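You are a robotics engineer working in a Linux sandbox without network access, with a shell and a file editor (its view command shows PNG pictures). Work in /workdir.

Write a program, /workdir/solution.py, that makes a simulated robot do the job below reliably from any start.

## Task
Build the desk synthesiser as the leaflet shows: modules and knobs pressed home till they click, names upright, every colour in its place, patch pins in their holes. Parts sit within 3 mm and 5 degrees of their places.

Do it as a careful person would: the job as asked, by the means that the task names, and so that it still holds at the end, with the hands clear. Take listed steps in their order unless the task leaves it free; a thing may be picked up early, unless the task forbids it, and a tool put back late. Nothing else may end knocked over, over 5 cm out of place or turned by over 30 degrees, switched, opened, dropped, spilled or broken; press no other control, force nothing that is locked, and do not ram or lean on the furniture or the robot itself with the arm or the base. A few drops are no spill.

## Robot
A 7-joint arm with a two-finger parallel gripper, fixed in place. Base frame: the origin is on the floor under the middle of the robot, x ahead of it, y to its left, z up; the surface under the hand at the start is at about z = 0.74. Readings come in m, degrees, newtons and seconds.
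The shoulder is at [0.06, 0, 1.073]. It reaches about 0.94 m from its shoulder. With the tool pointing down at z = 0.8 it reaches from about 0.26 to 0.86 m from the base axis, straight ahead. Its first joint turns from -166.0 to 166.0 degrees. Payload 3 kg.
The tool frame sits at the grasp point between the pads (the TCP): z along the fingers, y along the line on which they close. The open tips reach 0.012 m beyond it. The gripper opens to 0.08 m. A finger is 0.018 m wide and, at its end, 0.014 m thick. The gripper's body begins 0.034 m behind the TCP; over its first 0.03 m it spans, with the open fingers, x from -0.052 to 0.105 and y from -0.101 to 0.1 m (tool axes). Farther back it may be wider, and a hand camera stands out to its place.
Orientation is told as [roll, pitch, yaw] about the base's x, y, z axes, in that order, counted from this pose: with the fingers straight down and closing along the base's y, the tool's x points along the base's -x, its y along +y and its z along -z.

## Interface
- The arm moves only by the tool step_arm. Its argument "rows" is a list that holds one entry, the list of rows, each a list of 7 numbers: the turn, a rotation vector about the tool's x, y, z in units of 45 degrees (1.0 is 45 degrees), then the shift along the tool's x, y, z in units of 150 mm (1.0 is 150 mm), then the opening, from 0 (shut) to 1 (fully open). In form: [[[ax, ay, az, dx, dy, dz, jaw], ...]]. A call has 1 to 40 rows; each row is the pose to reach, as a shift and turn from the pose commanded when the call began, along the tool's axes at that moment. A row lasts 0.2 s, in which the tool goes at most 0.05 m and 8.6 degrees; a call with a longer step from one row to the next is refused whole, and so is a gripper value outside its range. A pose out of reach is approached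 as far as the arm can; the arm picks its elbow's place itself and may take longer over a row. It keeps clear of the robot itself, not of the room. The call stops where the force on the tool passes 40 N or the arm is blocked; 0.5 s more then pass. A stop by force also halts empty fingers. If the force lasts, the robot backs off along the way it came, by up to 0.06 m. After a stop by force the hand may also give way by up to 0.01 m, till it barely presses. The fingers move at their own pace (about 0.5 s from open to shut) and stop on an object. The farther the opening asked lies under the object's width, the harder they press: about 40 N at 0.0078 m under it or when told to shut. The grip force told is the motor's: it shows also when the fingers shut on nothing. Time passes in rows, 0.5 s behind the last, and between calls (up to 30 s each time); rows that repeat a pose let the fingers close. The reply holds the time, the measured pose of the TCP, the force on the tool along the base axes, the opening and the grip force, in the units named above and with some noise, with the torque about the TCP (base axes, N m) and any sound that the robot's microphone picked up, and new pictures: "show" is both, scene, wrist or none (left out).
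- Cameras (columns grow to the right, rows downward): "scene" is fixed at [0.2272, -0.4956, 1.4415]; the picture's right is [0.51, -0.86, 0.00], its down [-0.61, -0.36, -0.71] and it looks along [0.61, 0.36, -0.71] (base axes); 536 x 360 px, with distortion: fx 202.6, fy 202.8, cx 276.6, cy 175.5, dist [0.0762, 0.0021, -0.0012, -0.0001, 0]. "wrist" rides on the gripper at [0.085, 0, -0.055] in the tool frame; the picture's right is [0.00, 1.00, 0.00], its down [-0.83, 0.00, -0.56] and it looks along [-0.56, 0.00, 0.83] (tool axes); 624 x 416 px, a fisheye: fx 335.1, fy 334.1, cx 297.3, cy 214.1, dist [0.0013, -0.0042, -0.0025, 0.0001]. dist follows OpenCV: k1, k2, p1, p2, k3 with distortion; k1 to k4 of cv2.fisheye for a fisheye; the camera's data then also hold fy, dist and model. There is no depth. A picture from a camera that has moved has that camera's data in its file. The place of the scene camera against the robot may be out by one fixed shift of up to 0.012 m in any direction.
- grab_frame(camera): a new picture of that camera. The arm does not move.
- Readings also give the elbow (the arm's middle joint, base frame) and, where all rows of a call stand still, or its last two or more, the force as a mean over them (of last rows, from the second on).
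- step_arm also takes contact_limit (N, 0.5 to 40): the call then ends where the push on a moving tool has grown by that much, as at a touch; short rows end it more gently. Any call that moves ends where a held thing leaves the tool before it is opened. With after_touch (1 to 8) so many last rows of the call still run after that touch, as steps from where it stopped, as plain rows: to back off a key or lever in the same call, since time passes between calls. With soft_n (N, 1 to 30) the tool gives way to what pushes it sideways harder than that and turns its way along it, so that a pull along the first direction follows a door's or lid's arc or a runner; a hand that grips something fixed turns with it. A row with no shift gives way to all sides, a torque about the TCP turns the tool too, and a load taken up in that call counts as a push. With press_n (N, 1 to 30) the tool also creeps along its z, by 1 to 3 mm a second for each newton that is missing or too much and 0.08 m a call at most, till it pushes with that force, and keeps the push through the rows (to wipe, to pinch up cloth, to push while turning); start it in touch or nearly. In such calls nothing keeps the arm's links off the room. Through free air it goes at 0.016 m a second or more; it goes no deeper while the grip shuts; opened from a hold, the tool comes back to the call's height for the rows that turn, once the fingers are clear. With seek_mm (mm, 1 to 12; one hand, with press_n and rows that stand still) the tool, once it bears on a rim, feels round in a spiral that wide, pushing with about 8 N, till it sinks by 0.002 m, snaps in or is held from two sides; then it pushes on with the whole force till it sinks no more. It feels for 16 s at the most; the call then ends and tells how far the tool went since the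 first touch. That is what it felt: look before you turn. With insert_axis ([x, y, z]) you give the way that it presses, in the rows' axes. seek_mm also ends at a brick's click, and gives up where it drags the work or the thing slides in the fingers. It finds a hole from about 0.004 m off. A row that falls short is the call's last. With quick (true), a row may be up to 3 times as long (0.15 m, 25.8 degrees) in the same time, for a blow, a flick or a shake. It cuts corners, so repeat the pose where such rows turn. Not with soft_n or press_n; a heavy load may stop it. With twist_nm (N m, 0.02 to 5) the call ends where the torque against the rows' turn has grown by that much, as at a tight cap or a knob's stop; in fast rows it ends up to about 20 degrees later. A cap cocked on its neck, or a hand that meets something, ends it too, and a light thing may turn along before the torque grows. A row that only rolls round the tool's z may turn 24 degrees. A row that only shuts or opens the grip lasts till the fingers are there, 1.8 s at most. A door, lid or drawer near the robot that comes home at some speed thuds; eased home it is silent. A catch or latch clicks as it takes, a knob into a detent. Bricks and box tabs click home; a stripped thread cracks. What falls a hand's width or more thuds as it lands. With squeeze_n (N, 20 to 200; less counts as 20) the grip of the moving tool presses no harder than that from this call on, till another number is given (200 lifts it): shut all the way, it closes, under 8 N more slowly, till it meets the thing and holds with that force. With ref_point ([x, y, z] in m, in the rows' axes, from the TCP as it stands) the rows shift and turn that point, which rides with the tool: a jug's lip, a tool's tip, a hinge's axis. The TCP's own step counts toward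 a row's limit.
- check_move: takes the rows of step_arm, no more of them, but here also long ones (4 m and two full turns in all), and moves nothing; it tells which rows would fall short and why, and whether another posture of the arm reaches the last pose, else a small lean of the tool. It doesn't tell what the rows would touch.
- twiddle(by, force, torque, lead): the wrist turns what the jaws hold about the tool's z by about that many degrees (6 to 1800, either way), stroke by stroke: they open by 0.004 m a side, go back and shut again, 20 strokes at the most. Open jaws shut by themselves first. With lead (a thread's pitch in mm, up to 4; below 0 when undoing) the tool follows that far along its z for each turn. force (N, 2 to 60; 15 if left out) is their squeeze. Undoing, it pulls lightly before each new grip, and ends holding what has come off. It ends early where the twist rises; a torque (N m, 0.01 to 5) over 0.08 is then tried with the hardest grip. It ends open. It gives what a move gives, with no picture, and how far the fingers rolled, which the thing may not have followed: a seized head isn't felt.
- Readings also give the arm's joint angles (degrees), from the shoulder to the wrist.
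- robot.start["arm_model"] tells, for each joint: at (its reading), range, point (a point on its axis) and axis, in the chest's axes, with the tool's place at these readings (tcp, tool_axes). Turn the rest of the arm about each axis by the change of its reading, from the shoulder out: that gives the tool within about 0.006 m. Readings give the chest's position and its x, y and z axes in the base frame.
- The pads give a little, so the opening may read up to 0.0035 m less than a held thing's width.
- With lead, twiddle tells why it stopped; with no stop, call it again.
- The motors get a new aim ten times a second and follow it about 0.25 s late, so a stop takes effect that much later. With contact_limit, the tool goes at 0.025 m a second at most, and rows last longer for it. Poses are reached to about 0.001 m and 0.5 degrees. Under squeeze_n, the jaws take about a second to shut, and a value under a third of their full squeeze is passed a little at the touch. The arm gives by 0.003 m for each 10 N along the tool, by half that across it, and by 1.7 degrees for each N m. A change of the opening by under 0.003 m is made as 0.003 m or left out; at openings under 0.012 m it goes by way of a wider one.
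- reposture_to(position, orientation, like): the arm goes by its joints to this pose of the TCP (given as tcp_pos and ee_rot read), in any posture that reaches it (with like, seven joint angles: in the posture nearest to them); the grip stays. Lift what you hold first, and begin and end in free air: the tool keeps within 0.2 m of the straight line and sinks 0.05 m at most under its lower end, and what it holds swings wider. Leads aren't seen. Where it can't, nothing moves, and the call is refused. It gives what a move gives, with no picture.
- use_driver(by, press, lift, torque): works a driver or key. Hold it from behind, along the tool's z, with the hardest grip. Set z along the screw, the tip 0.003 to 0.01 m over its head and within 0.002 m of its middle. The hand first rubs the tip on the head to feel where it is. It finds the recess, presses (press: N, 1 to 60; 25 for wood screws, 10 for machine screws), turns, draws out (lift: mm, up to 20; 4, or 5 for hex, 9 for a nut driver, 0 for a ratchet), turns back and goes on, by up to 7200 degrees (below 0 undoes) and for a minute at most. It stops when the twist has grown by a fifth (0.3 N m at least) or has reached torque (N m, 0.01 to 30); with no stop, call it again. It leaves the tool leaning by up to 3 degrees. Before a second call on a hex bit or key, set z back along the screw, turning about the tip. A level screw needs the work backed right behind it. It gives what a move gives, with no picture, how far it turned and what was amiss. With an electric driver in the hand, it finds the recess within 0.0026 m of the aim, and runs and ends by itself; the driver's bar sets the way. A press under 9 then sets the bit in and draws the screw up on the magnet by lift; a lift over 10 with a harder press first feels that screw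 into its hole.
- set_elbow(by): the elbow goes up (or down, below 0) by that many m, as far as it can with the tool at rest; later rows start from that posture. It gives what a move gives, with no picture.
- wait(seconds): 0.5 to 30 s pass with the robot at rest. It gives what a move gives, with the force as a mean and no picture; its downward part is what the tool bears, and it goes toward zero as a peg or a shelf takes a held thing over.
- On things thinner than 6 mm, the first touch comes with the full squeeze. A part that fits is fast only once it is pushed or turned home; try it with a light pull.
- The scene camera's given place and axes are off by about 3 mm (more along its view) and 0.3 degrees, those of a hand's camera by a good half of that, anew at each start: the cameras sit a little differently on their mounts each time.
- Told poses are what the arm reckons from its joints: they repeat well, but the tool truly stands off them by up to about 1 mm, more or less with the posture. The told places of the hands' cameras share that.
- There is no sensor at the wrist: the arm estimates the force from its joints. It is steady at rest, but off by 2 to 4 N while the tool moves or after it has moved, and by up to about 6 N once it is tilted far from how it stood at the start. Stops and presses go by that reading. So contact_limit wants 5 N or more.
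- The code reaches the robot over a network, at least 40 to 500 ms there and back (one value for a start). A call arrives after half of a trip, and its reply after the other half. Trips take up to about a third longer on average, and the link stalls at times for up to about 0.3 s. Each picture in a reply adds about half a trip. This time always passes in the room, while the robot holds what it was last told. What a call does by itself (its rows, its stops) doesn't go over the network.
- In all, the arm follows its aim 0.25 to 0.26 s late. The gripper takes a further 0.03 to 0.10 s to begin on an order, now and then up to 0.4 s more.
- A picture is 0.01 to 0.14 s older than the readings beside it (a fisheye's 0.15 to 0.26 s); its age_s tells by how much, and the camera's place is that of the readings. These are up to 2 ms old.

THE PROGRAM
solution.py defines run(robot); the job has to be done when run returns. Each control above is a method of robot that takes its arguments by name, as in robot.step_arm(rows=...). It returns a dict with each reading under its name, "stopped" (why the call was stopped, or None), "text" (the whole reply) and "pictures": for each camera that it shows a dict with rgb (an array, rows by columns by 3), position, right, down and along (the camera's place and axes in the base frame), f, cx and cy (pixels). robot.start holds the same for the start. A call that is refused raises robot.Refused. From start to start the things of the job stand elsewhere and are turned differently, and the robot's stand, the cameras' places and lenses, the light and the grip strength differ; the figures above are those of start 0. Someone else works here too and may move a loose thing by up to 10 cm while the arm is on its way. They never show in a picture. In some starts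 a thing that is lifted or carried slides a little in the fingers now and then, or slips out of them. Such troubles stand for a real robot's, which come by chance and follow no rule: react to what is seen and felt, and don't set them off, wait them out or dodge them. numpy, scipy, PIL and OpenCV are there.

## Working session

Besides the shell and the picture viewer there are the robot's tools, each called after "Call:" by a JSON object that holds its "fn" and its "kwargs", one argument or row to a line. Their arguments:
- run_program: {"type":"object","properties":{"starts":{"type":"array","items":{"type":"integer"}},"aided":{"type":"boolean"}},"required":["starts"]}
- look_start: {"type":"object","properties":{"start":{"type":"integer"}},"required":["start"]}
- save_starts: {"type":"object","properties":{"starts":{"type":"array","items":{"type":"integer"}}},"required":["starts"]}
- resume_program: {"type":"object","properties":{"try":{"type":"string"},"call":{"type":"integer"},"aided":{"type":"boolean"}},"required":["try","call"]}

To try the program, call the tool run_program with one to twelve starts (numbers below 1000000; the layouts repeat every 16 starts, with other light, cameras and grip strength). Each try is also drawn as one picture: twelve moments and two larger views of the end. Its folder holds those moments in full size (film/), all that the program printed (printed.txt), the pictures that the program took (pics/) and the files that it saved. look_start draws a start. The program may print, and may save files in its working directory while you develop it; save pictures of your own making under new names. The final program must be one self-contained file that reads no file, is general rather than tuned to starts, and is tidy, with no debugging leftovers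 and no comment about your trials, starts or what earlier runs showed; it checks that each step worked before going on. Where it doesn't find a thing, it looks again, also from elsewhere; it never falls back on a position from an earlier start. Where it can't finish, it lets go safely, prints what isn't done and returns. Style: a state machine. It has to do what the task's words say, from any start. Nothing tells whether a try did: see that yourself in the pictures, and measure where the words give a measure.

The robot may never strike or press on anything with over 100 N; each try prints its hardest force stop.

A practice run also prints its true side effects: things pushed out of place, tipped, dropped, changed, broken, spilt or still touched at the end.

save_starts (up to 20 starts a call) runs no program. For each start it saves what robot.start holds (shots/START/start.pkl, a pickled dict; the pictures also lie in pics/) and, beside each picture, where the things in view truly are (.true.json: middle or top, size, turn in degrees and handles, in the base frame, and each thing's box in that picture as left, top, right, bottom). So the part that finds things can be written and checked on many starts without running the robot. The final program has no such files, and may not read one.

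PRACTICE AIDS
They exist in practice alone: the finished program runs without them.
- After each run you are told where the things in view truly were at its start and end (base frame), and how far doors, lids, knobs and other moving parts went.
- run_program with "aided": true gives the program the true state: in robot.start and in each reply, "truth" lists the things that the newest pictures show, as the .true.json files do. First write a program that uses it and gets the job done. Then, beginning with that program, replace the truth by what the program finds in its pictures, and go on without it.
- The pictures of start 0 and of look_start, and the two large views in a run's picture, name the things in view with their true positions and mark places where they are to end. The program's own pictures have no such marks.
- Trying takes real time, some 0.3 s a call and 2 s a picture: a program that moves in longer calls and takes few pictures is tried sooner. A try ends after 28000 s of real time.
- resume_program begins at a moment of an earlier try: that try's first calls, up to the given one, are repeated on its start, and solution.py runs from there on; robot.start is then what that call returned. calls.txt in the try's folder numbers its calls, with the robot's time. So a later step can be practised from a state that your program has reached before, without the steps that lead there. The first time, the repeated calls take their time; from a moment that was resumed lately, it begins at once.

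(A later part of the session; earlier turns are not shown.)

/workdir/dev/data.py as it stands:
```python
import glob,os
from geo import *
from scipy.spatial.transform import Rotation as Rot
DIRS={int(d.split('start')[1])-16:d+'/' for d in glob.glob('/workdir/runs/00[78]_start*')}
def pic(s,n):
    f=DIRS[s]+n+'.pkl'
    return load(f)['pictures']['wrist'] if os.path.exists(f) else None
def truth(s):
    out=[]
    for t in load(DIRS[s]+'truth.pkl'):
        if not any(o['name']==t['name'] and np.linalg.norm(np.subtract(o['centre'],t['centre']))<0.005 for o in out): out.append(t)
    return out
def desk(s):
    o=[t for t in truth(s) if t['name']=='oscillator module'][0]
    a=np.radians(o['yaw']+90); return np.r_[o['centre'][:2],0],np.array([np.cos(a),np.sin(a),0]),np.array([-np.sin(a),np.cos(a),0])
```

```bash
cd /workdir && cat src/35_parts.py
```

```text
def panel_colour(views, case):
    """The log colour of the patch panel between its holes."""
    points = spread(case.row, HOLES[[0, 1, 2, 4, 5, 6, 8, 9, 10]] + (0.011, -0.011))
    colours = [sample(view.log, view.project(points[view.sees(points)])) for view in views
               if view.sees(points).any()]
    colours = np.concatenate(colours)
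    unclipped = colours[colours.max(1) < np.log(250)]
    return np.median(unclipped if len(unclipped) > 5 else colours, 0)


# --------------------------------------------------------------------------------- the parts

def depth_below(kind, rise):
    """How far a knob or a pin's head reaches below its centre when its axis rises by this sine."""
    return np.abs(rise) * LENGTH[kind] / 2 + np.sqrt(np.maximum(1 - rise ** 2, 0)) * RADIUS[kind]


@dataclass(eq=False)
class Part:
    """A knob or a pin's head, with its axis toward the end that goes in."""
    kind: str
    colour: str
    centre: np.ndarray
    axis: np.ndarray
    quality: float = 0.0
    way_known: bool = False
    failures: int = 0

    @property
    def frame(self):
        """The frame at the centre that has its x along the part."""
        return Frame(*self.centre, float(bearing(self.axis)))

    @property
    def standing(self):
        return abs(self.axis[2]) > 0.9

    @property
    def upright(self):
        return bool(self.standing and self.axis[2] < 0)

    @property
    def foot(self):
        return self.centre[2] - depth_below(self.kind, self.axis[2])

    @property
    def crown(self):
        """The middle of the end that is pressed."""
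        return self.centre - LENGTH[self.kind] / 2 * self.axis

    def overlaps(self, other):
        return other.kind != 'module' and np.linalg.norm(self.centre - other.centre) < 0.0095

    def sits_like(self, other):
        return ((self.kind, self.colour) == (other.kind, other.colour) and self.axis @ other.axis > 0.99
                and np.linalg.norm(self.centre - other.centre) < 0.003)

    def bulk(self):
        """Points on the part's outside, enough to keep it clear of other things."""
        tip = TIP_LENGTH if self.kind == 'pin' else 0.0
        ends = self.centre + np.outer((-LENGTH[self.kind] / 2, LENGTH[self.kind] / 2 + tip), self.axis)
        return np.concatenate([ends + step for step in RADIUS[self.kind] * np.vstack([np.eye(3), -np.eye(3)])])

    def slabs(self):
        """The part as flat tops: pairs of a height and points that span the top."""
        pieces = [(0.0, RADIUS[self.kind], LENGTH[self.kind])]
        if self.kind == 'pin':
            pieces.append(((LENGTH['pin'] + TIP_LENGTH) / 2, TIP_RADIUS, TIP_LENGTH))
        middle, rise, run = self.centre[2], self.axis[2], np.linalg.norm(self.axis[:2])
        if self.standing:
            return [(middle + rise * along + length / 2, self.centre + radius * heading(np.arange(0, 360, 22.5)))
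                    for along, radius, length in pieces]
        return [(middle + rise * along + abs(rise) * length / 2 + radius,
                 self.frame.box((length / 2, radius), run * along)) for along, radius, length in pieces]


@dataclass(eq=False)
class Module(Part):
    """The middle of a module's panel, with the axis out of its back and the way to its name."""
    name: np.ndarray = None

    @property
    def axes(self):
        return np.column_stack([np.cross(self.axis, self.name), self.name, -self.axis])

    @property
    def row(self):
        return np.append(self.centre, Rotation.from_matrix(self.axes).as_euler('ZXY', degrees=True))

    @property
    def frame(self):
        return Frame(*self.centre, float(bearing(self.name)))

    @property
    def slant(self):
        return math.degrees(math.acos(np.clip(-self.axis[2], -1, 1)))

    @property
    def standing(self):
        return self.slant < 20.0

    @property
    def foot(self):
        return self.bulk()[:, 2].min()

    @property
    def crown(self):
        return self.centre - TAB_HEIGHT * self.axis

    def overlaps(self, other):
        return other.kind == 'module' and np.linalg.norm(self.centre - other.centre) < 0.027

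    def sits_like(self, other):
        return super().sits_like(other) and self.name @ other.name > 0.99

    def bulk(self):
        return self.centre + MODULE_EDGES[0] @ self.axes.T

    def slabs(self):
        boxes = [self.centre + lattice(*corners.T) @ self.axes.T for corners in MODULE_BOXES]
        return [(corners[:, 2].max(), corners) for corners in boxes]

    def levelled(self):
        """The module set level about the middle of its tab."""
        return replace(self, centre=self.centre - TAB_HEIGHT / 2 * (self.axis + UP), axis=-UP,
                       name=heading(self.frame.yaw))


# ---------------------------------------------------------------------------- seeing modules

def module_seeds(views, colour):
    """Rough poses of panels of this colour, with scores, the best first."""
    step = 0.004
    shape = Drawing(MODULE_HALF + 0.012, step, (-0.6,))
    shape.box(0, 0, MODULE_HALF, (1.0,))
    seeds = []
    for view in views:
        frame = Frame(*view.on_level(view.middle - (0, 30), BOARD + MODULE_HEIGHT), 0.0)
        plan, seen = view.plan(view.tint(colour), frame, (0.45, 0.45), step)
        x, y = plan_axes((0.45, 0.45), step)
        scores = []
        for yaw in range(0, 180, 10):
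            kernel = np.pad(shape.image[..., 0], ((4, 4), (14, 14)))
            middle = (np.array(kernel.shape[::-1]) - 1) / 2
            kernel = cv2.warpAffine(kernel, cv2.getRotationMatrix2D(tuple(middle), -yaw, 1.0),
                                    kernel.shape[::-1])
            scores.append(cv2.filter2D(plan * seen, -1, kernel / kernel[kernel > 0].sum()))
        best = np.max(scores, 0)
        for row, column in peaks(best, 0.3, 15):
            yaw = 10.0 * np.argmax([score[row, column] for score in scores])
            seeds.append((float(best[row, column]), Frame(*frame.at(x[column], y[row]), yaw)))
    return sorted(seeds, key=lambda item: -item[0])


def peaks(image, least, size):
    return np.argwhere((image > least) & (image == ndimage.maximum_filter(image, size)))


def box_edges(boxes, steps):
    """Points along the boxes' edges, the normals of the two faces that meet there, and the boxes' numbers."""
    rows = []
    for number, (corners, step) in enumerate(zip(boxes, steps)):
        for axis, ends in itertools.product(range(3), itertools.product((0, 1), repeat=2)):
            others = [other for other in range(3) if other != axis]
            faces = np.eye(3)[others] * (2 * np.array(ends)[:, None] - 1)
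            stations = np.linspace(*corners[:, axis], 2 * round(np.ptp(corners[:, axis]) / step) + 1)[1::2]
            rows += [(np.insert(corners[ends, others], axis, along), *faces, number) for along in stations]
    return [np.array(column) for column in zip(*rows)]


MODULE_EDGES = box_edges(MODULE_BOXES, (0.012, 0.018, 0.008))
PANEL_POINTS = np.concatenate([lattice((-0.017, 0.017), np.linspace(-0.045, 0.045, 5), 0.0),
                               lattice((-0.018, 0.0, 0.018), (-0.061, 0.061), (0.0, -0.002))])
BODY_POINTS = np.concatenate([lattice((-0.0195, 0.0195), (-0.044, 0.0, 0.044), (-0.021, -0.01)),
                              lattice((-0.012, 0.012), (-0.044, 0.0, 0.044), -0.0273)])
BODY_NORMALS = np.where(BODY_POINTS[:, 2:] < -0.027, UP, (1.0, 0.0, 0.0))
CORE_POINTS = lattice((-0.015, 0.015), (-0.046, 0.0, 0.046), (-0.023, -0.004))


def module_axes(rows):
    """A module's axes as columns, for poses given as rows of x, y, z, yaw, pitch and roll."""
    return Rotation.from_euler('ZXY', np.asarray(rows)[..., 3:], degrees=True).as_matrix()


def placed(rows, points):
    """Points of a module's frame in the room, for each of these poses."""
    return np.asarray(rows)[..., None, :3] + points @ np.swapaxes(module_axes(rows), -1, -2)


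def in_sight(points, cameras):
    """Whether neither the panel nor the body hides these points; all in the module's frame."""
    walls = MODULE_BOXES[:2, :, None, None] + np.array([2e-4, -2e-4])[:, None, None, None]
    crossings = (walls - points) / (cameras - points)
    enter, leave = crossings.min(1).max(-1), crossings.max(1).min(-1)
    return ~((enter < leave) & (leave > 0)).any(0)


def surface_score(views, rows, points, normals, colour):
    """How well what shows of these points of a module has the colour."""
    axes, places = module_axes(rows), placed(rows, points)
    total, shown = 0.0, len(views) / 3
    for view in views:
        cameras = (view.position - rows[:, None, :3]) @ axes
        weights = in_sight(points, cameras) * view.sees(places) * np.abs((unit(cameras - points) * normals).sum(-1))
        total = total + (weights * sample(view.tint(colour), view.project(places))).sum(1)
        shown = shown + weights.sum(1)
    return total / shown


def module_score(views, colour, rows, slack):
    """Rates these poses of a module by its edges, its panel's colour and its grey body."""
    points, first, second, boxes = MODULE_EDGES
    axes, edges = module_axes(rows), placed(rows, points)
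    scores = []
    for view in views:
        cameras = (view.position - rows[:, None, :3]) @ axes
        rays = unit(cameras - points)
        faces = sum((rays * normal).sum(-1) > 0 for normal in (first, second)) * in_sight(points, cameras)
        normals = unit(np.cross(rays, np.cross(first, second)))
        normals *= np.sign((normals * (first + second)).sum(-1, keepdims=True))
        outward, turned = (0.002 + slack) * normals, axes.transpose(0, 2, 1)
        rim = (faces == 1) & (boxes < 2) & in_sight(points + outward - 0.1 * rays, cameras)
        spilt = (rim * sample(view.tint(colour), view.project(edges + outward @ turned))).sum(1) / (rim.sum(1) + 1)
        sharp = edge_score([view], edges, normals @ turned, slack, np.array([0.0, 1.0, 0.3])[faces])
        scores.append(0.55 * sharp - 0.15 * spilt + 0.2 * tint_score([view], placed(rows, CORE_POINTS), colour, 'grey'))
    score = np.mean(scores, 0) + 0.25 * surface_score(views, rows, PANEL_POINTS, UP, colour)
    if colour not in ('silver', 'black'):
        score -= 0.18 * surface_score(views, rows, BODY_POINTS, BODY_NORMALS, colour)
    return score - 0.03 * ramp(-axes[:, 2, 2], 0.0, 0.4)


def fit_module(views, colour, seeds, play):
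    """The module of this colour that best explains the views within play of one of these poses."""
    def score(rows, slack):
        slant = np.hypot(rows[:, 4], 0.5 * wrap(rows[:, 5]))
        return module_score(views, colour, rows, slack) - 0.015 * ramp(slant, 0.0, 3.0)

    row, quality = climb(score, seeds, play * np.array([1, 1, 0.8, 800, 500, 1000]), slack=play / 2, rounds=12)
    lead, axes = name_lead(views, row), module_axes(row)
    module = Module('module', colour, row[:3], -axes[:, 2], quality, abs(lead) > 0.3,
                    name=math.copysign(1, lead) * axes[:, 1])
    return module.levelled() if abs(row[4]) < 1.5 and module.slant < 4.0 else module


def fallen_seeds(views, colour, frame, reach, case):
    """Rough poses, at any angle, of a module of this colour within reach of the frame; the best first."""
    step, random = 0.004, np.random.default_rng(0)
    corner = np.array([frame.x - reach - 0.08, frame.y - reach - 0.08, DESK - 0.02])
    shape = np.int32(np.array([2 * reach + 0.16, 2 * reach + 0.16, 0.17]) / step)
    cells = corner + step * lattice(*map(np.arange, shape))
    panel, solid, count = 0.0, 0.0, 0
    for view in views:
        tint, seen = view.tint(colour), view.sees(cells)
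        both = cv2.GaussianBlur(np.dstack([tint, np.maximum(tint, view.tint('grey'))]), (0, 0), 3)
        both = sample(both, view.project(cells)).T * seen
        panel, solid, count = panel + both[0], solid + both[1], count + seen
    panel, solid = (total / np.maximum(count, max(2, len(views) - 2)) for total in (panel, solid))
    odds = solid ** 6 * np.sqrt(ndimage.gaussian_filter(panel.reshape(shape), 3)).ravel() + 1e-12
    odds *= (frame.covers(cells, reach) & (cells[:, 2] < DESK + 0.105)
             & (cells[:, 2] > np.where(case.covers(cells, CASE_HALF + 0.005), PATCH_PANEL, DESK + 0.015)))
    shell = np.concatenate([lattice((-0.033, 0.033), (-0.04, 0.04), (-0.022, 0.002)),
                            lattice((-0.012, 0.012), (-0.075, 0.075), (-0.02, 0.0))])

    def share(volume, points):
        indices = np.moveaxis(np.int32((points - corner) / step + 0.5), -1, 0)
        return volume[np.ravel_multi_index(indices, shape, mode='clip')].mean(1)

    def promise(rows):
        core, around = placed(rows, CORE_POINTS), placed(rows, shell)
        return (share(panel, placed(rows, PANEL_POINTS)) - 0.5 * share(panel, around)
                + share(solid, core) - 0.7 * share(solid, around) - (core[..., 2].min(1) < DESK - 0.002))

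    seeds = cells[random.choice(len(cells), 240000, p=odds / odds.sum())]
    seeds = np.hstack([seeds, random.normal(0, (400, 15, 85), seeds.shape)])
    seeds = seeds[np.argsort(-np.concatenate([promise(rows) for rows in np.split(seeds, 48)]))[:40000]]
    families = np.column_stack([seeds[:, :2] // 0.05, np.abs(wrap(seeds[:, 5])) // 55]) @ (1000, 10, 1)
    firsts = np.concatenate([np.flatnonzero(families == family)[:70] for family in np.unique(families)])
    seeds = seeds[np.sort(firsts)[:3000]]
    return seeds[np.argsort(-module_score(views, colour, seeds, 0.003))]


def name_lead(views, row):
    """Above 0 where the name lies at the +y end of a module in this pose, else below 0."""
    strip = lattice(np.linspace(-0.005, 0.005, 21), np.linspace(0.053, 0.059, 7), 0.0)
    facing = [view for view in views if unit(view.position - row[:3]) @ module_axes(row)[:, 2] > 0.35]
    busy = []
    for end in (1, -1):
        points = placed(row, end * strip)
        busy.append(np.mean([sample(view.log, view.project(points)).mean(1).std() + 0.01
                             for view in facing if view.sees(points).all()] or [np.nan]))
    return float(np.nan_to_num(np.log(busy[0] / busy[1])))


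# --------------------------------------------------------------------- seeing knobs and pins

KINDS = {'red': ('knob', 'pin'), 'black': ('knob',), 'cream': ('knob',),
         'yellow': ('pin',), 'green': ('pin',)}


def cylinder_edges(view, centres, axes, radius, length):
    """A cylinder's outline and near rim as the view has them: points and outward normals."""
    toward = unit(view.position - centres)[:, None]
    axes = axes[:, None] * np.where((axes[:, None] * toward).sum(-1, keepdims=True) < 0, -1, 1)
    facing = (axes * toward).sum(-1, keepdims=True)
    side = unit(np.cross(axes, toward))
    front, along = np.cross(side, axes), np.cross(side, toward) * -1
    arc = np.radians([15, 45, 75, 105, 135, 165])[:, None]
    points, normals = [], []
    for sign in (-1, 1):
        stations = length * np.linspace(-0.35, 0.35, 4)[:, None]
        points.append(stations * axes + sign * radius * side)
        normals.append(np.repeat(sign * side, len(stations), 1))
    for end, half in ((1, 1), (-1, -1), (1, -1)):
        points.append(end * length / 2 * axes + (radius - 0.0003) * (np.cos(arc) * side - half * np.sin(arc) * front))
        normals.append(unit(np.cos(arc) * facing * side + half * np.sin(arc) * along))
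    return centres[:, None] + np.concatenate(points, 1), np.concatenate(normals, 1)


def cylinder_score(views, kind, colour, rows, slack):
    """Rates rows of x, y, z, yaw and rise as poses of a part of this kind and colour."""
    centres, axes = rows[:, :3], heading(rows[:, 3], rows[:, 4])
    scores = []
    for view in views:
        points, normals = cylinder_edges(view, centres, axes, RADIUS[kind], LENGTH[kind])
        rim, outward = points[:, :20], normals[:, :20] * (0.0015 + slack)
        inner = np.concatenate([rim - outward, (rim + centres[:, None])[:, ::2] / 2], 1)
        tint = tint_score([view], inner, colour) - 0.8 * tint_score([view], rim + outward, colour)
        weights = np.where(np.arange(points.shape[1]) < 20, 1.0, 0.5)
        scores.append(0.65 * edge_score([view], points, normals, slack, weights) + 0.35 * tint)
    return np.mean(scores, 0)


def fit_part(views, colour, seed, ground):
    """The knob or pin of this colour that best explains the views near the seed."""
    found = []
    seeds = [seed, views[0].on_level(views[0].project(seed), ground + 0.008)]
    for kind in KINDS[colour]:
        def score(rows, slack):
            slope = np.minimum(np.abs(rows[:, 4]), np.abs(90 - rows[:, 4]))
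            gap = np.abs(rows[:, 2] - depth_below(kind, np.sin(np.radians(rows[:, 4]))) - ground)
            return cylinder_score(views, kind, colour, rows, slack) - 0.001 * slope - 0.03 * ramp(gap, 0.002, 0.008)

        standing = [(*point, 0, 90) for point in seeds]
        lying = [(*point, yaw, 0) for point in seeds for yaw in range(0, 180, 15)]
        for start, scale in ((standing, (0.003, 0.003, 0.005, 0, 0)), (lying, (0.003, 0.003, 0.005, 15, 12))):
            row, quality = climb(score, start, scale, slack=0.001, count=100)
            found.append(Part(kind, colour, row[:3], heading(row[3], row[4]), quality))
    return max(found, key=lambda part: part.quality)


def part_seeds(views, frame, half):
    """Colours and rough places of the small blobs on which the views agree."""
    step = 0.002
    x, y = plan_axes(half, step)
    levels = DESK + np.array([0.008, 0.016, 0.026, 0.038, 0.052])
    colours = list(KINDS)
    blobs = []
    for z in levels:
        total, count = 0.0, 0
        for view in views:
            image = np.dstack([view.tint(colour) for colour in colours])
            plan, seen = view.plan(image, replace(frame, z=z), half, step)
            seen = cv2.erode(seen.astype(np.uint8), np.ones((9, 9)))[..., None]
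            blob = cv2.GaussianBlur(plan, (0, 0), 2.0) - 1.2 * cv2.GaussianBlur(plan, (0, 0), 8.0)
            total, count = total + seen * np.log(np.maximum(blob, 0.02)), count + seen
        blobs.append(np.exp(total / np.maximum(count, 1)) * (count >= min(2, len(views))))
    blobs = np.array(blobs)
    return [(colour, frame.at(x[column], y[row], levels[blobs[:, row, column, k].argmax()]))
            for k, colour in enumerate(colours) for row, column in peaks(blobs[..., k].max(0), 0.15, 7)]


def tip_lead(views, part):
    """Above 0 where a brass tip shows at the end that the axis points to, else below 0."""
    leads = []
    for end in (1, -1):
        stations = end * (LENGTH['pin'] / 2 + np.linspace(0.002, 0.010, 5))[:, None] * part.axis
        scores = []
        for view in views:
            side = unit(np.cross(part.axis, view.position - part.centre))
            normals = np.repeat([side, -side], len(stations), 0)
            points = part.centre + np.tile(stations, (2, 1)) + TIP_RADIUS * normals
            shifted = points + np.linspace(-0.0012, 0.0012, 7)[:, None, None] * side
            scores.append(edge_score([view], shifted, normals, 0.0).max())
        leads.append(np.mean(scores))
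    return leads[0] - leads[1]


def bore_darkness(view, part, end):
    """How much darker the middle of a knob's end is than its rim; None if it is turned away."""
    face, normal = part.centre + end * LENGTH['knob'] / 2 * part.axis, end * part.axis
    if normal @ unit(view.position - face) < 0.4 or not view.sees(face[None])[0]:
        return None
    first = unit(np.cross(normal, (0.3, 0.5, 0.8)))
    ring = heading(np.arange(0, 360, 30))[:, :2] @ np.array([first, np.cross(normal, first)])
    middle, rim = (np.median(sample(view.log, view.project(face + radius * ring)).mean(1))
                   for radius in (0.0012, 0.0052))
    return float(rim - middle)
```

```bash
cd /workdir && cat src/30_view.py && sed -n 475,505p runs/026_start107/log.txt | cut -c1-260
```

```text
# ---------------------------------------------------------------------------------- pictures

class View:
    """A picture of the hand camera, with its lens and its corrected place."""

    def __init__(self, picture, opening):
        self.told = picture
        self.focal = np.array([picture['f'], picture['fy']])
        self.middle = np.array([picture['cx'], picture['cy']])
        self.lens = np.append(picture['dist'][::-1], 1.0)
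        self.rgb = picture['rgb']
        self.log = np.log(self.blurred(0.7) + 6.0)
        self.relief = shades(self.blurred(0.6) + 8.0) * np.float32([1.5, 1.5, 5])
        self.tints = {}
        self.correct(np.zeros(6))
        self.clear = self.unhidden(opening)

    def blurred(self, pixels):
        return cv2.GaussianBlur(np.float32(self.rgb), (0, 0), pixels)

    def tint(self, colour):
        return self.tints[colour] / np.float32(255)

    def correct(self, mount):
        """Applies the camera's shift and turn on its mount, given in its own axes."""
        axes = np.column_stack([self.told[name] for name in ('right', 'down', 'along')])
        self.position = self.told['position'] + axes @ mount[:3]
        self.axes = axes @ Rotation.from_rotvec(mount[3:]).as_matrix()

    def balance(self, white):
        """Rates every pixel for every colour, taking this log colour as that of the patch panel."""
        red, light, blue = np.moveaxis(self.log - np.float32(white), -1, 0)
        a, b = red - light, light - blue
        warmth, hue = 0.56 * a + 0.83 * b, 0.83 * a - 0.56 * b
        plain = ramp(np.abs(hue), 0.25, 0.12) * ramp(warmth, -0.4, -0.27)
        paleness = light - 2.5 * np.maximum(warmth, -0.05)
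        reflected = 0.6 * np.maximum(surroundings(warmth) - 0.33, 0)
        tints = {
            'red': ramp(a - 0.7 * np.maximum(b, 0), 0.25, 0.45),
            'green': ramp(0.3 * b - a, 0.1, 0.25) * ramp(b, -0.1, 0.05),
            'yellow': ramp(b - 1.5 * a, 0.12, 0.3) * ramp(a, -0.2, -0.05),
            'blue': ramp(-b, 0.22, 0.35) * ramp(a - b, -0.25, -0.05),
            'orange': ramp(a, 0.35, 0.45) * ramp(b, 0.22, 0.34),
            'black': ramp(-light - 5 * np.maximum(warmth, -0.03), 0.5, 0.9) * plain,
            'silver': ramp(warmth, 0.07, 0.01) * ramp(light, -1.0, -0.7) * plain,
            'grey': ramp(warmth, 0.17, 0.07) * plain,
            'cream': (ramp(paleness - surroundings(paleness), 0.05, 0.25) * plain
                      * ramp(warmth - reflected, 0.24, 0.14) * ramp(light + 3 * warmth, -0.9, -0.55))}
        self.tints = {colour: np.uint8(np.rint(255 * tint)) for colour, tint in tints.items()}

    def unhidden(self, opening):
        """Marks the pixels that show neither the hand nor the rim of the lens."""
        rows, columns = np.indices(self.rgb.shape[:2])
        radius = np.hypot(columns - self.middle[0], rows - self.middle[1]) / self.focal[0]
        clear = ((radius < 1.0) & (rows < self.middle[1] + 0.48 * self.focal[1])).astype(np.uint8)
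        clear[[0, 1, -2, -1]] = clear[:, [0, 1, -2, -1]] = 0
        camera_axes = np.column_stack([(0, 1, 0), np.cross(SIGHT, (0, 1, 0)), SIGHT])
        for side in (-1, 1):
            corners = np.concatenate([lattice((-0.013, 0.013), (-0.003, 0.018), (0.015, -0.01)),
                                      lattice((-0.014, 0.014), (0.0, 0.032), (-0.02, -0.04))])
            corners[:, 1] = side * (corners[:, 1] + opening / 2)
            pixels = self.through_lens((corners - CAMERA) @ camera_axes)
            cv2.fillConvexPoly(clear, cv2.convexHull(pixels.astype(np.int32)), 0)
        return clear

    def through_lens(self, rays):
        across = np.hypot(rays[..., 0], rays[..., 1]) + 1e-12
        angle = np.arctan2(across, rays[..., 2])
        scale = angle * np.polyval(self.lens, angle ** 2) / across
        return rays[..., :2] * scale[..., None] * self.focal + self.middle

    def project(self, points):
        return self.through_lens((points - self.position) @ self.axes)

    def on_level(self, pixels, z):
        """Where the rays through these pixels meet the height z."""
        flat = (np.asarray(pixels, float) - self.middle) / self.focal
        radius = np.linalg.norm(flat, axis=-1, keepdims=True)
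        angle = radius / np.polyval(self.lens, radius ** 2)
        rays = np.concatenate([unit(flat) * np.sin(angle), np.cos(angle)], -1) @ self.axes.T
        return self.position + rays * (z - self.position[2]) / np.minimum(rays[..., 2:], -0.05)

    def sees(self, points):
        return sample(self.clear, self.project(points), cv2.INTER_NEAREST) > 0

    def plan(self, image, frame, half, step):
        """The image laid on the frame's plane, rows along its y, and where that is in sight."""
        x, y = plan_axes(half, step)
        pixels = self.project(spread(frame.row, np.stack(np.meshgrid(x, y), -1).reshape(-1, 2)))
        pixels = pixels.reshape(len(y), len(x), 2)
        return sample(image, pixels), sample(self.clear, pixels, cv2.INTER_NEAREST) > 0


def sample(image, pixels, method=cv2.INTER_LINEAR):
    shape = pixels.shape[:-1]
    flat = pixels.reshape(-1, 2).astype(np.float32)
    padded = np.pad(flat, ((0, -len(flat) % 256), (0, 0))).reshape(-1, 256, 2)
    values = cv2.remap(image, padded, None, method)
    return values.reshape(-1, *image.shape[2:])[:len(flat)].reshape(*shape, *image.shape[2:])


def surroundings(image):
    """The median round each pixel, for values between -3.3 and 0.9."""
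    return (np.float32(cv2.medianBlur(np.uint8(np.clip(200 + 60 * image, 0, 255)), 61)) - 200) / 60


def ramp(value, low, high):
    return np.clip((value - low) / (high - low), 0, 1)


def shades(rgb):
    """Redness, yellowness and a little of the brightness; light and shadow change them little."""
    red, green, blue = np.moveaxis(np.log(rgb + 6.0), -1, 0)
    return np.stack([red - green, green - blue, 0.2 * green], -1).astype(np.float32)


def plan_axes(half, step):
    return [step * np.arange(-round(h / step), round(h / step) + 1) for h in half]


class Drawing:
    """A plan of a thing, painted from boxes and discs, to be matched against pictures."""

    def __init__(self, half, step, ground):
        self.half, self.step = np.array(half), step
        self.x, self.y = np.meshgrid(*plan_axes(half, step))
        self.image = np.tile(np.float32(ground), (*self.x.shape, 1))

    def paint(self, depth, colour):
        share = np.clip(0.5 + depth / (1.5 * self.step), 0, 1)[..., None]
        self.image += np.float32(share * (np.array(colour) - self.image))

    def box(self, x, y, half, colour):
        self.paint(np.minimum(half[0] - abs(self.x - x), half[1] - abs(self.y - y)), colour)

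    def disc(self, x, y, radius, colour):
        self.paint(radius - np.hypot(self.x - x, self.y - y), colour)

    def match(self, view, frame, half, turns):
        """The best match in the view round the frame, as its score and its pose."""
        blur = 0.4 * self.step * view.focal[0] / np.linalg.norm(view.position - frame.at())
        plan, seen = view.plan(view.blurred(blur), frame, half, self.step)
        plan, pattern = shades(plan), shades(self.image)
        best = (0.0, frame)
        if seen.mean() < 0.2:
            return best
        mean = plan[seen].mean(0)
        plan[~seen] = mean
        size = plan.shape[1::-1]
        middle = (np.array(size) - 1) / 2
        for turn in turns:
            turned = cv2.warpAffine(plan, cv2.getRotationMatrix2D(tuple(middle), float(turn), 1.0),
                                    size, borderValue=mean.tolist())
            scores = cv2.matchTemplate(turned, pattern, cv2.TM_CCOEFF_NORMED)
            _, score, _, corner = cv2.minMaxLoc(np.nan_to_num(scores))
            if best[0] < score < 0.999:
                offset = (corner + (np.array(self.x.shape[::-1]) - 1) / 2 - middle) * self.step
                turned_frame = replace(frame, yaw=frame.yaw + turn)
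                best = (score, Frame(*turned_frame.at(*offset), turned_frame.yaw))
        return best


def search(views, draw, z):
    """Poses at the height z of the thing that draw(step) paints, with scores, the best first."""
    coarse, fine = draw(0.005), draw(0.002)
    found = []
    for view in views:
        frame = Frame(*view.on_level(view.middle - (0, 30), z), 0.0)
        _, frame = coarse.match(view, frame, (0.5, 0.5), np.arange(0, 360, 5))
        found.append(fine.match(view, frame, fine.half + 0.03, np.arange(-4, 5)))
    return sorted(found, key=lambda item: -item[0])


def edge_score(views, points, normals, slack, weights=1.0):
    """How sharply the pictures change across these points; one score for each row of points."""
    total, count = 0.0, 0.0
    for view in views:
        pixel = np.linalg.norm(points.reshape(-1, 3)[0] - view.position) / view.focal[0]
        step = normals * (pixel + slack)
        outside, inside = view.project(points + step), view.project(points - step)
        change = np.linalg.norm(sample(view.relief, outside) - sample(view.relief, inside), axis=-1)
        seen = sample(view.clear, outside, cv2.INTER_NEAREST) * weights
        total = total + (seen * change / (change + 0.25)).sum(-1)
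        count = count + seen.sum(-1)
    return total / (count + 0.05 * points.shape[-2])


def tint_score(views, points, *colours):
    """The share of these points that has one of the colours; one score for each row of points."""
    total, count = 0.0, 1e-6
    for view in views:
        pixels = view.project(points)
        seen = sample(view.clear, pixels, cv2.INTER_NEAREST)
        tint = np.max([sample(view.tints[colour], pixels) for colour in colours], 0)
        total = total + (seen * tint).sum(-1) / 255
        count = count + seen.sum(-1)
    return total / count


def climb(score, start, scale, slack=0.0, rounds=9, count=150):
    """Finds the best row by scattering ever nearer round the best ones so far."""
    random = np.random.default_rng(0)
    best = np.atleast_2d(start).astype(float)
    for done in range(rounds):
        size = 3 * count if done == 0 else count
        trials = best[np.arange(size) % len(best)]
        trials = trials + 0.62 ** done * np.array(scale) * random.standard_normal(trials.shape)
        trials = np.concatenate([best, trials])
        scores = score(trials, slack * max(0.0, 1 - done / 4))
        best = trials[np.argsort(-scores)[:max(2, 14 - 2 * done)]]
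    return best[0], float(scores.max())


# ---------------------------------------------------------------------- the case and the tray

PAINT = {'silver': (170, 168, 165), 'blue': (35, 70, 140), 'orange': (200, 95, 30),
         'green': (65, 130, 70), 'black': (45, 45, 48), 'cream': (205, 195, 165),
         'oak': (160, 115, 70), 'pine': (195, 165, 120)}


def draw_case(step, fitted):
    """The case from above, with so many modules in it."""
    drawing = Drawing(CASE_HALF, step, (85, 55, 40))
    drawing.box(0, 0, (0.168, 0.080), (55, 55, 60))
    drawing.box(BAYS[2], 0, (0.115, 0.056), (110, 110, 110))
    for bay, x in enumerate(BAYS):
        if bay < fitted:
            drawing.box(x, 0, MODULE_HALF, PAINT[MODULES[bay][1]])
        else:
            drawing.box(x, 0, (0.020, 0.052), (24, 40, 24))
    drawing.box(0.116, 0, (0.052, 0.055), PAINT['cream'])
    for x, y in HOLES:
        drawing.disc(x, y, 0.004, (70, 65, 55))
    return drawing


def vertex(three):
    return 0.5 * (three[0] - three[2]) / min(three[0] - 2 * three[1] + three[2], -1e-9)


def find_holes(views, case, play):
    """The views that show patch holes within play of their expected places, with those holes and their pixels."""
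    socket = Drawing((0.007, 0.007), 0.00035, (200,))
    for radius, shade in ((0.0050, 70), (0.0040, 200), (0.0026, 25)):
        socket.disc(0, 0, radius, (shade,))
    pattern, sightings = cv2.GaussianBlur(socket.image, (0, 0), 1.2), []
    for view in views:
        grey, found = view.rgb.mean(2, dtype=np.float32), []
        for hole in HOLES:
            about = Frame(*case.at(*hole), case.yaw)
            plan, seen = view.plan(grey, about, socket.half + play, socket.step)
            scores = cv2.matchTemplate(plan, pattern, cv2.TM_CCOEFF_NORMED)
            _, score, _, (x, y) = cv2.minMaxLoc(scores)
            if score > 0.7 and seen.all() and 0 < min(x, y) and max(x, y) < len(scores) - 1:
                peak = np.array([x + vertex(scores[y, x - 1:x + 2]), y + vertex(scores[y - 1:y + 2, x])])
                found.append((hole, view.project(about.at(*(peak - (len(scores) - 1) / 2) * socket.step))))
        if len(found) >= 6:
            sightings.append((view, *map(np.array, zip(*found))))
    return sightings


def fit_case(views, case, play):
    """The case's pose that suits its holes in these views; None if too few agree."""
    def misses(x):
        pose = case.row + (*x[:2] / 1000, 0, x[2])
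        return np.vstack([view.project(spread(pose, holes)) - pixels for view, holes, pixels in sightings]).ravel()

    sightings = find_holes(views, case, play)
    if not sightings:
        return None
    best = least_squares(misses, np.zeros(3), loss='soft_l1', f_scale=0.5).x
    return Frame(*(case.row + (*best[:2] / 1000, 0, best[2]))) if np.median(np.abs(misses(best))) < 1.2 else None


def fit_mount(views, case):
    """The camera's likeliest shift and turn on its mount, the arm standing a little off in each view."""
    def misses(x):
        mount, shift, offsets = x[:6], x[6:10], x[10:].reshape(-1, 3)
        pose, terms = case.row + shift / (1000, 1000, 1000, 1), [mount / (2, 2, 3, 4, 4, 4), shift / (20, 20, 1, 20)]
        for (view, holes, pixels), offset in zip(sightings, offsets):
            view.correct(mount / 1000)
            terms += [(view.project(spread(pose, holes) + offset / 1000) - pixels).ravel() / 0.3, offset / 0.5]
        return np.concatenate(terms)

    sightings = find_holes(views, case, 0.009)
    return least_squares(misses, np.zeros(10 + 3 * len(sightings)), loss='soft_l1', f_scale=2.0).x[:6] / 1000


def draw_tray(step):
    """The knobs' board from above, with the pins' block at its far end."""
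    drawing = Drawing(TRAY_HALF + 0.015, step, PAINT['oak'])
    drawing.box(0, 0, TRAY_HALF - 0.003, PAINT['pine'])
    drawing.box(0, BLOCK_Y, BLOCK_HALF, PAINT['oak'])
    for x, y in BLOCK_HOLES:
        drawing.disc(x, y, 0.003, (40, 30, 20))
    return drawing


def fit_tray(views, tray, play):
    """The tray's pose that best suits the edges in these views, with its score."""
    lines = [(outline(TRAY_HALF, 0.02), 0.0, RIM), (outline(TRAY_HALF - RIM_WIDTH, 0.02), 0.0, RIM),
             (outline(BLOCK_HALF, 0.006), BLOCK_Y, BLOCK)]
    points = np.concatenate([edge[0] + (0, y) for edge, y, _ in lines])
    normals = np.concatenate([edge[1] for edge, _, _ in lines])
    lift = np.concatenate([np.full(len(edge[0]), z - RIM) for edge, _, z in lines])[:, None] * UP

    def score(poses, slack):
        return edge_score(views, spread(poses, points) + lift, spread(poses * (0, 0, 0, 1), normals), slack)

    row, quality = climb(score, tray.row, (play, play, 0, 300 * play), slack=play / 3)
    return quality, Frame(*row)
    #278 step n4  PIC t728 [0.7834, 0.0887, 0.882] F[-0.2, 3.6, -0.6] w0.0795  stops so far: 4, the hardest at 40 N
  part red pin [0.8401 0.1121 0.752 ] ax[ 0.69 -0.72 -0.  ] q0.78 f0
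plan [red pin in A1 try 2]
  grasp [0.839  0.1132 0.7616] yaw -46 tilt -32 bank 0 open 0.022 c[0.0038 0.     0.009 ] lean 58 v1.73 -> [0.6137 0.4614 0.79  ]
grip [red pin in A1 try 2]
    #279 step n29  t736 [0.8388, 0.1125, 0.7815] F[0.3, 1.4, -1.1] w0.0218  stops so far: 4, the hardest at 40 N
    #280 step n4 contact_limit=8.0 t737 [0.8392, 0.1133, 0.7623] F[-0.8, 2.3, -0.9] w0.0218  stops so far: 4, the hardest at 40 N
    #281 step n3  t739 [0.8392, 0.1133, 0.7622] F[-0.9, 2.4, -1.0] w0.0109  stops so far: 4, the hardest at 40 N
    #282 step n2  t740 [0.8395, 0.1133, 0.7804] F[-1.0, 3.0, -1.3] w0.0109  stops so far: 4, the hardest at 40 N
insert [red pin in A1 try 2]
    #283 step n40  t750 [0.6076, 0.4681, 0.8259] F[-2.1, 4.4, -1.8] w0.0106  stops so far: 4, the hardest at 40 N
    #284 step n3  t752 [0.6067, 0.4703, 0.8145] F[-1.8, 2.7, -0.7] w0.0106  stops so far: 4, the hardest at 40 N
    #285 step n4 contact_limit=8.0 t753 [0.6077, 0.47, 0.8048] F[0.0, 3.2, -0.3] w0.0109 stopped in row 4: the force on the tool changed by as much as was asked; the commanded pose now lies on the row's line, as far along as the tool got stops so far: 4, the h
    #286 step n3 press_n=10.0 seek_mm=5 t770 [0.605, 0.4655, 0.794] F[0.8, 3.6, 7.4] w0.0106  the tool went since the first touch: [-0.0028, -0.0051, -0.0109] | stops so far: 4, the hardest at 40 N
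    #287 step n2  t772 [0.6056, 0.4665, 0.7942] F[0.7, 5.2, -0.5] w0.0182  stops so far: 4, the hardest at 40 N
    #288 step n3  t773 [0.6027, 0.466, 0.8247] F[-1.8, 2.9, -1.9] w0.0188  heard: pop | stops so far: 4, the hardest at 40 N
  held off[ 0.0004 -0.      0.0004]
press_home [red pin in A1 try 2]
    #289 step n3  t774 [0.6028, 0.4661, 0.8247] F[-1.8, 3.0, -1.9] w0.0  stops so far: 4, the hardest at 40 N
    #290 step n10  t777 [0.5749, 0.4315, 0.8294] F[0.2, 2.7, -1.2] w0.0  stops so far: 4, the hardest at 40 N
    #291 step n4 contact_limit=8.0 t779 [0.5757, 0.432, 0.8145] F[0.2, 0.5, 1.1] w0.0  stops so far: 4, the hardest at 40 N
    #292 step n10 press_n=30.0 t781 [0.5758, 0.4321, 0.8136] F[-8.2, -7.7, 29.2] w0.0  heard: snap | stops so far: 4, the hardest at 40 N
    #293 step n1  t782 [0.576, 0.4322, 0.8137] F[-5.3, -5.0, 20.3] w0.0  stops so far: 4, the hardest at 40 N
    #294 step n2  t783 [0.5753, 0.4319, 0.8222] F[-0.8, 0.9, -2.1] w0.0  stops so far: 4, the hardest at 40 N
check [red pin in A1 try 2]
    #295 step n7  PIC t785 [0.573, 0.4064, 0.9403] F[-1.3, 2.5, -1.4] w0.0799  stops so far: 4, the hardest at 40 N
  case [ 0.5762  0.3787  0.78   51.585 ] mount [-0.0002  0.0007  0.0004 -0.0001 -0.0013  0.    ]
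choose [red pin in A1 try 2]
  part red pin [0.8401 0.1121 0.752 ] ax[ 0.69 -0.72 -0.  ] q0.78 f0
search_again [red pin in C2 try 0]
    #296 step n10  PIC t788 [0.8293, 0.2116, 0.93] F[-1.0, 2.1, -0.9] w0.0799  stops so far: 4, the hardest at 40 N
```

```bash
cd /workdir && cat dev/lg.sh dev/stops.sh dev/tail.py dev/ds.py; ls runs | tail -40; ls dev
```

```text
#!/bin/sh
# lg.sh run first last: log lines between two call numbers
awk -v a=$2 -v b=$3 '/^    #/{n=substr($1,2)+0} n>=a-1&&n<=b' runs/*$1/log.txt | grep -v '^  loose' | sed -E 's/stopped in row ([0-9]+): ([^;]{0,40})[^|]*/S\1:\2/; s/contact_limit/cl/; s/stops so far[^|]*//; s/\| stopped in row.*//' | cut -c1-${4:-170}
#!/bin/sh
# stops.sh BATCH: force stops, stops while travelling, and sounds other than snaps
for d in /workdir/runs/$1_*; do awk -v d=$(basename $d) '/^[a-z_]+ \[/{s=$0} /passed its limit|blocked|Hindered|REFUSED/{print d, s, substr($0,5,95)} /heard/{if($0!~/heard: snap *$/ && $0!~/heard: snap \|/){match($0,/heard: [^|]*/); print d, s, $1, substr($0,RSTART,40)}}' $d/log.txt; done


# ---- dev tail ----
import pickle, time, traceback, functools
np.set_printoptions(suppress=True, precision=4, linewidth=200)
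LOG, NOTES = [], []
QUIET = ('clock', 'tcp_pos', 'ee_rot', 'wrist_force', 'moment', 'grip_width', 'finger_force', 'joint angles', 'elbow', 'chest position', 'chest axes', 'mean force', "joints allow a turn about the tool's z of")
def strip(r):
    r = dict(r); r['pictures'] = {k: {a: b for a, b in v.items() if a != 'rgb'} for k, v in r.get('pictures', {}).items()}; return r
class Proxy:
    def __init__(s, robot):
        s.r, s.start, s.Refused, s.calls = robot, robot.start, robot.Refused, [('start', {}, strip(robot.start))]
    def __getattr__(s, name):
        def call(**kw):
            try: r = getattr(s.r, name)(**kw)
            except s.Refused as e:
                s.calls.append((name, kw, str(e))); LOG.append(f'    #{len(s.calls)-1} REFUSED {e}'); raise
            s.calls.append((name, kw, strip(r)))
            extra = [l for l in r['text'].split('\n') if l.split(':')[0] not in QUIET and 'picture' not in l[:12]]
            o = ' '.join(f'{k}={v}' for k, v in kw.items() if k in ('contact_limit', 'press_n', 'seek_mm')) + (' PIC' if r.get('pictures') else '')
            LOG.append(f"    #{len(s.calls)-1} {name[:4]} n{len(kw.get('rows',[[]])[0])} {o} t{r['clock']:.0f} {r['tcp_pos']} F{r['wrist_force']} w{r['grip_width']} {r['stopped'] or ''} {' | '.join(extra)[:260]}")
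            return r
        return call
def pp(p): return p and f'{p.colour} {p.kind} {p.centre.round(4)} ax{p.axis.round(2)} q{p.quality:.2f} f{p.failures}' + (f' slant {p.slant:.0f} yaw {p.frame.yaw:.0f}' if p.kind == 'module' else '')
def traced(name, fn):
    @functools.wraps(fn)
    def g(self, *a, **k):
        LOG.append(f'{name} [{self.seat and self.seat.name} try {self.seat and self.seat.tries}]'); t0 = time.process_time()
        if name in ('after_slip', 'back_off', 'search_again', 'press_home', 'give_up_part', 'nudge', 'adopt'): NOTES.append(f'{name}@{len(self.arm.robot.calls)}')
        try: r = fn(self, *a, **k)
        except (Slipped, Hindered) as e: LOG.append(f'  !! {e!r}'); raise
        if name in ('inspect', 'choose'): LOG.append(f'  part {pp(self.part)}')
        if name == 'inspect' and r.__name__ == 'choose': NOTES.append(f'gone@{len(self.arm.robot.calls)}')
        if name == 'grip' and r.__name__ == 'inspect': NOTES.append(f'missed@{len(self.arm.robot.calls)}')
        if name == 'insert' and r.__name__ == 'set_down': NOTES.append(f'noentry@{len(self.arm.robot.calls)}')
        if name == 'insert': LOG.append(f'  held off{self.grasp.offset.round(4)}')
        if name == 'check' and self.seat not in self.room.fitted: NOTES.append(f'unseen@{len(self.arm.robot.calls)}')
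        if name == 'plan' and self.grasp: g_ = self.grasp; LOG.append(f'  grasp {g_.pose.place.round(4)} yaw {g_.pose.yaw:.0f} tilt {g_.pose.tilt:.0f} bank {g_.pose.bank:.0f} open {g_.opening:.3f} c{g_.centre.round(4)} lean {g_.lean:.0f} v{g_.value:.2f} -> {self.home and self.home.centre}')
        if name in ('calibrate', 'check'): LOG.append(f'  case {self.room.case.row} mount {self.eyes.mount}')
        if name in ('find_parts', 'search_again', 'after_slip'): LOG.append(f'  tray {self.room.tray.row}'); LOG.extend('  loose ' + pp(p) for p in sorted(self.room.loose, key=lambda p: (p.kind, p.colour)))
        if time.process_time() - t0 > 4: LOG.append(f'  cpu {time.process_time() - t0:.0f}')
        return r
    return g
for _n in 'find_case calibrate find_parts search_again choose inspect adopt give_up_part plan nudge grip insert press_home check set_down after_slip back_off review finish'.split():
    if hasattr(Job, _n): setattr(Job, _n, traced(_n, getattr(Job, _n)))
_unwind = Pilot.unwind
def _u(self, goal): NOTES.append(f'unwind@{len(self.arm.robot.calls)}'); return _unwind(self, goal)
Pilot.unwind = _u
_ft = Eyes.follow_tray
def _f(self, views):
    old = self.room.tray; _ft(self, views)
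    if self.room.tray is not old: LOG.append(f'  tray shifted {(self.room.tray.row - old.row).round(4)}')
Eyes.follow_tray = _f
def run(robot):
    px = Proxy(robot); job = Job(px); t0 = time.time()
    try: job.run()
    except Exception: LOG.append(traceback.format_exc()); print(traceback.format_exc()[-700:])
    open('log.txt', 'w').write('\n'.join(LOG) + '\n'); pickle.dump(px.calls, open('calls.pkl', 'wb'))
    pickle.dump(dict(mount=job.eyes.mount, white=job.eyes.white, desk=job.room.desk, furniture=job.room.furniture, case=job.room.case and job.room.case.row, tray=job.room.tray and job.room.tray.row), open('state.pkl', 'wb'))
    print('fitted', len(job.room.fitted), 'calls', len(px.calls), 'real', round(time.time() - t0), 'MB', __import__('resource').getrusage(0).ru_maxrss // 1024, 'pops', job.arm.pops, *NOTES[:25])
import data, pickle, os, time, sys
from sol import *
from geo import save
np.set_printoptions(suppress=True, precision=4, linewidth=200)
def view(s, n, mount=None):
    f = data.DIRS[s] + n + '.pkl'
    if not os.path.exists(f): return None
    r = data.load(f); v = View(r['pictures']['wrist'], r['grip_width']); v.name = n
    if mount is not None: v.correct(mount)
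    return v
def views(s, pre, mount=None):
    return [v for v in (view(s, f'{p}{i}', mount) for p in pre.split() for i in range(6)) if v is not None]
truth = data.truth
CAL = pickle.load(open('/workdir/dev/cal.pkl', 'rb')) if os.path.exists('/workdir/dev/cal.pkl') else {}
_W={}
def wviews(s, pre):
    m,row=CAL[s]
    if s not in _W: _W[s]=panel_colour(views(s,'cal',m),Frame(*row))
    V=views(s,pre,m)
    for v in V: v.balance(_W[s])
    return V
TRAY = pickle.load(open('/workdir/dev/tray2.pkl', 'rb'))
def draw_part(v, im, p, k=1, o=(0, 0), col=(255, 0, 255)):
    pts, _ = cylinder_edges(v, p.centre[None], p.axis[None], RADIUS[p.kind], LENGTH[p.kind])
    for u in (v.project(pts[0]) - o + .5) * k - .5: cv2.circle(im, tuple(np.round(u).astype(int).tolist()), 1, col, -1)
    if p.kind == 'pin':
        u = (v.project(p.centre + p.axis * 0.023) - o + .5) * k - .5; cv2.circle(im, tuple(np.round(u).astype(int).tolist()), 2, (0, 255, 255), -1)
def chip(v, p, txt='', half=24, k=2, draw=True):
    u = np.round(v.project(p.centre)).astype(int); o = u - half
    im = np.pad(v.rgb, ((half, half), (half, half), (0, 0)))[u[1]:u[1] + 2 * half, u[0]:u[0] + 2 * half]
    if im.shape[:2] != (2 * half, 2 * half): im = np.zeros((2 * half, 2 * half, 3))
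    im = cv2.resize(im.astype(np.uint8), None, fx=k, fy=k, interpolation=cv2.INTER_CUBIC)
    if draw: draw_part(v, im, p, k, o)
    cv2.putText(im, txt, (1, 10), 0, .36, (0, 0, 255)); return im
def sheet(ims, n=15, f='/workdir/v/a.png'):
    ims = list(ims)
    while len(ims) % n: ims.append(ims[0] * 0)
    save(f, np.vstack([np.hstack(ims[i:i + n]) for i in range(0, len(ims), n)]))
022_start57
022_start58
023_start80
023_start81
023_start82
023_start83
023_start84
023_start85
023_start86
023_start87
024_start80
024_start87
024_start88
024_start89
024_start90
024_start91
024_start92
024_start93
024_start94
024_start95
025_start100
025_start101
025_start102
025_start103
025_start106
025_start90
025_start96
025_start97
025_start98
025_start99
026_start104
026_start105
026_start107
026_start108
026_start109
026_start110
026_start111
026_start112
026_start113
026_start119
__pycache__
a.py
build.sh
cal.pkl
cc005.pkl
data.py
dev_chart.py
dr.py
drop_tail.py
ds.py
e1.py
e2.py
e3.py
e4.py
ed.py
el_tail.py
geo.py
gt6.pkl
ins.py
keep018.py
kin.py
lg.sh
lib0.py
m1.py
m2.py
m6.py
m7.py
mis_tail.py
mont.py
parts.pkl
rp.py
sol.py
stops.sh
t1.py
t2.py
t3.py
t4.py
t5.py
t6.py
t_bore.py
t_cal.py
t_cal2.py
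t_case.py
t_chart.py
t_chart2.py
t_chart3.py
t_cmd.py
t_col.py
t_edge.py
t_f.py
t_f2.py
t_f3.py
t_f4.py
t_f5.py
t_ins.py
t_link.py
t_m10.py
t_m11.py
t_m6a.py
t_m6b.py
t_m6c.py
t_m7.py
t_m8.py
t_m9.py
t_mod.py
t_or.py
t_p1.py
t_p64.py
t_p64b.py
t_p64c.py
t_parts.py
t_plan.py
t_room.py
t_room2.py
t_room3.py
t_room4.py
t_small.py
t_survey.py
t_sw.py
t_tray.py
t_tray2.py
t_unk.py
tail.py
tray.pkl
tray2.pkl
var.py
```

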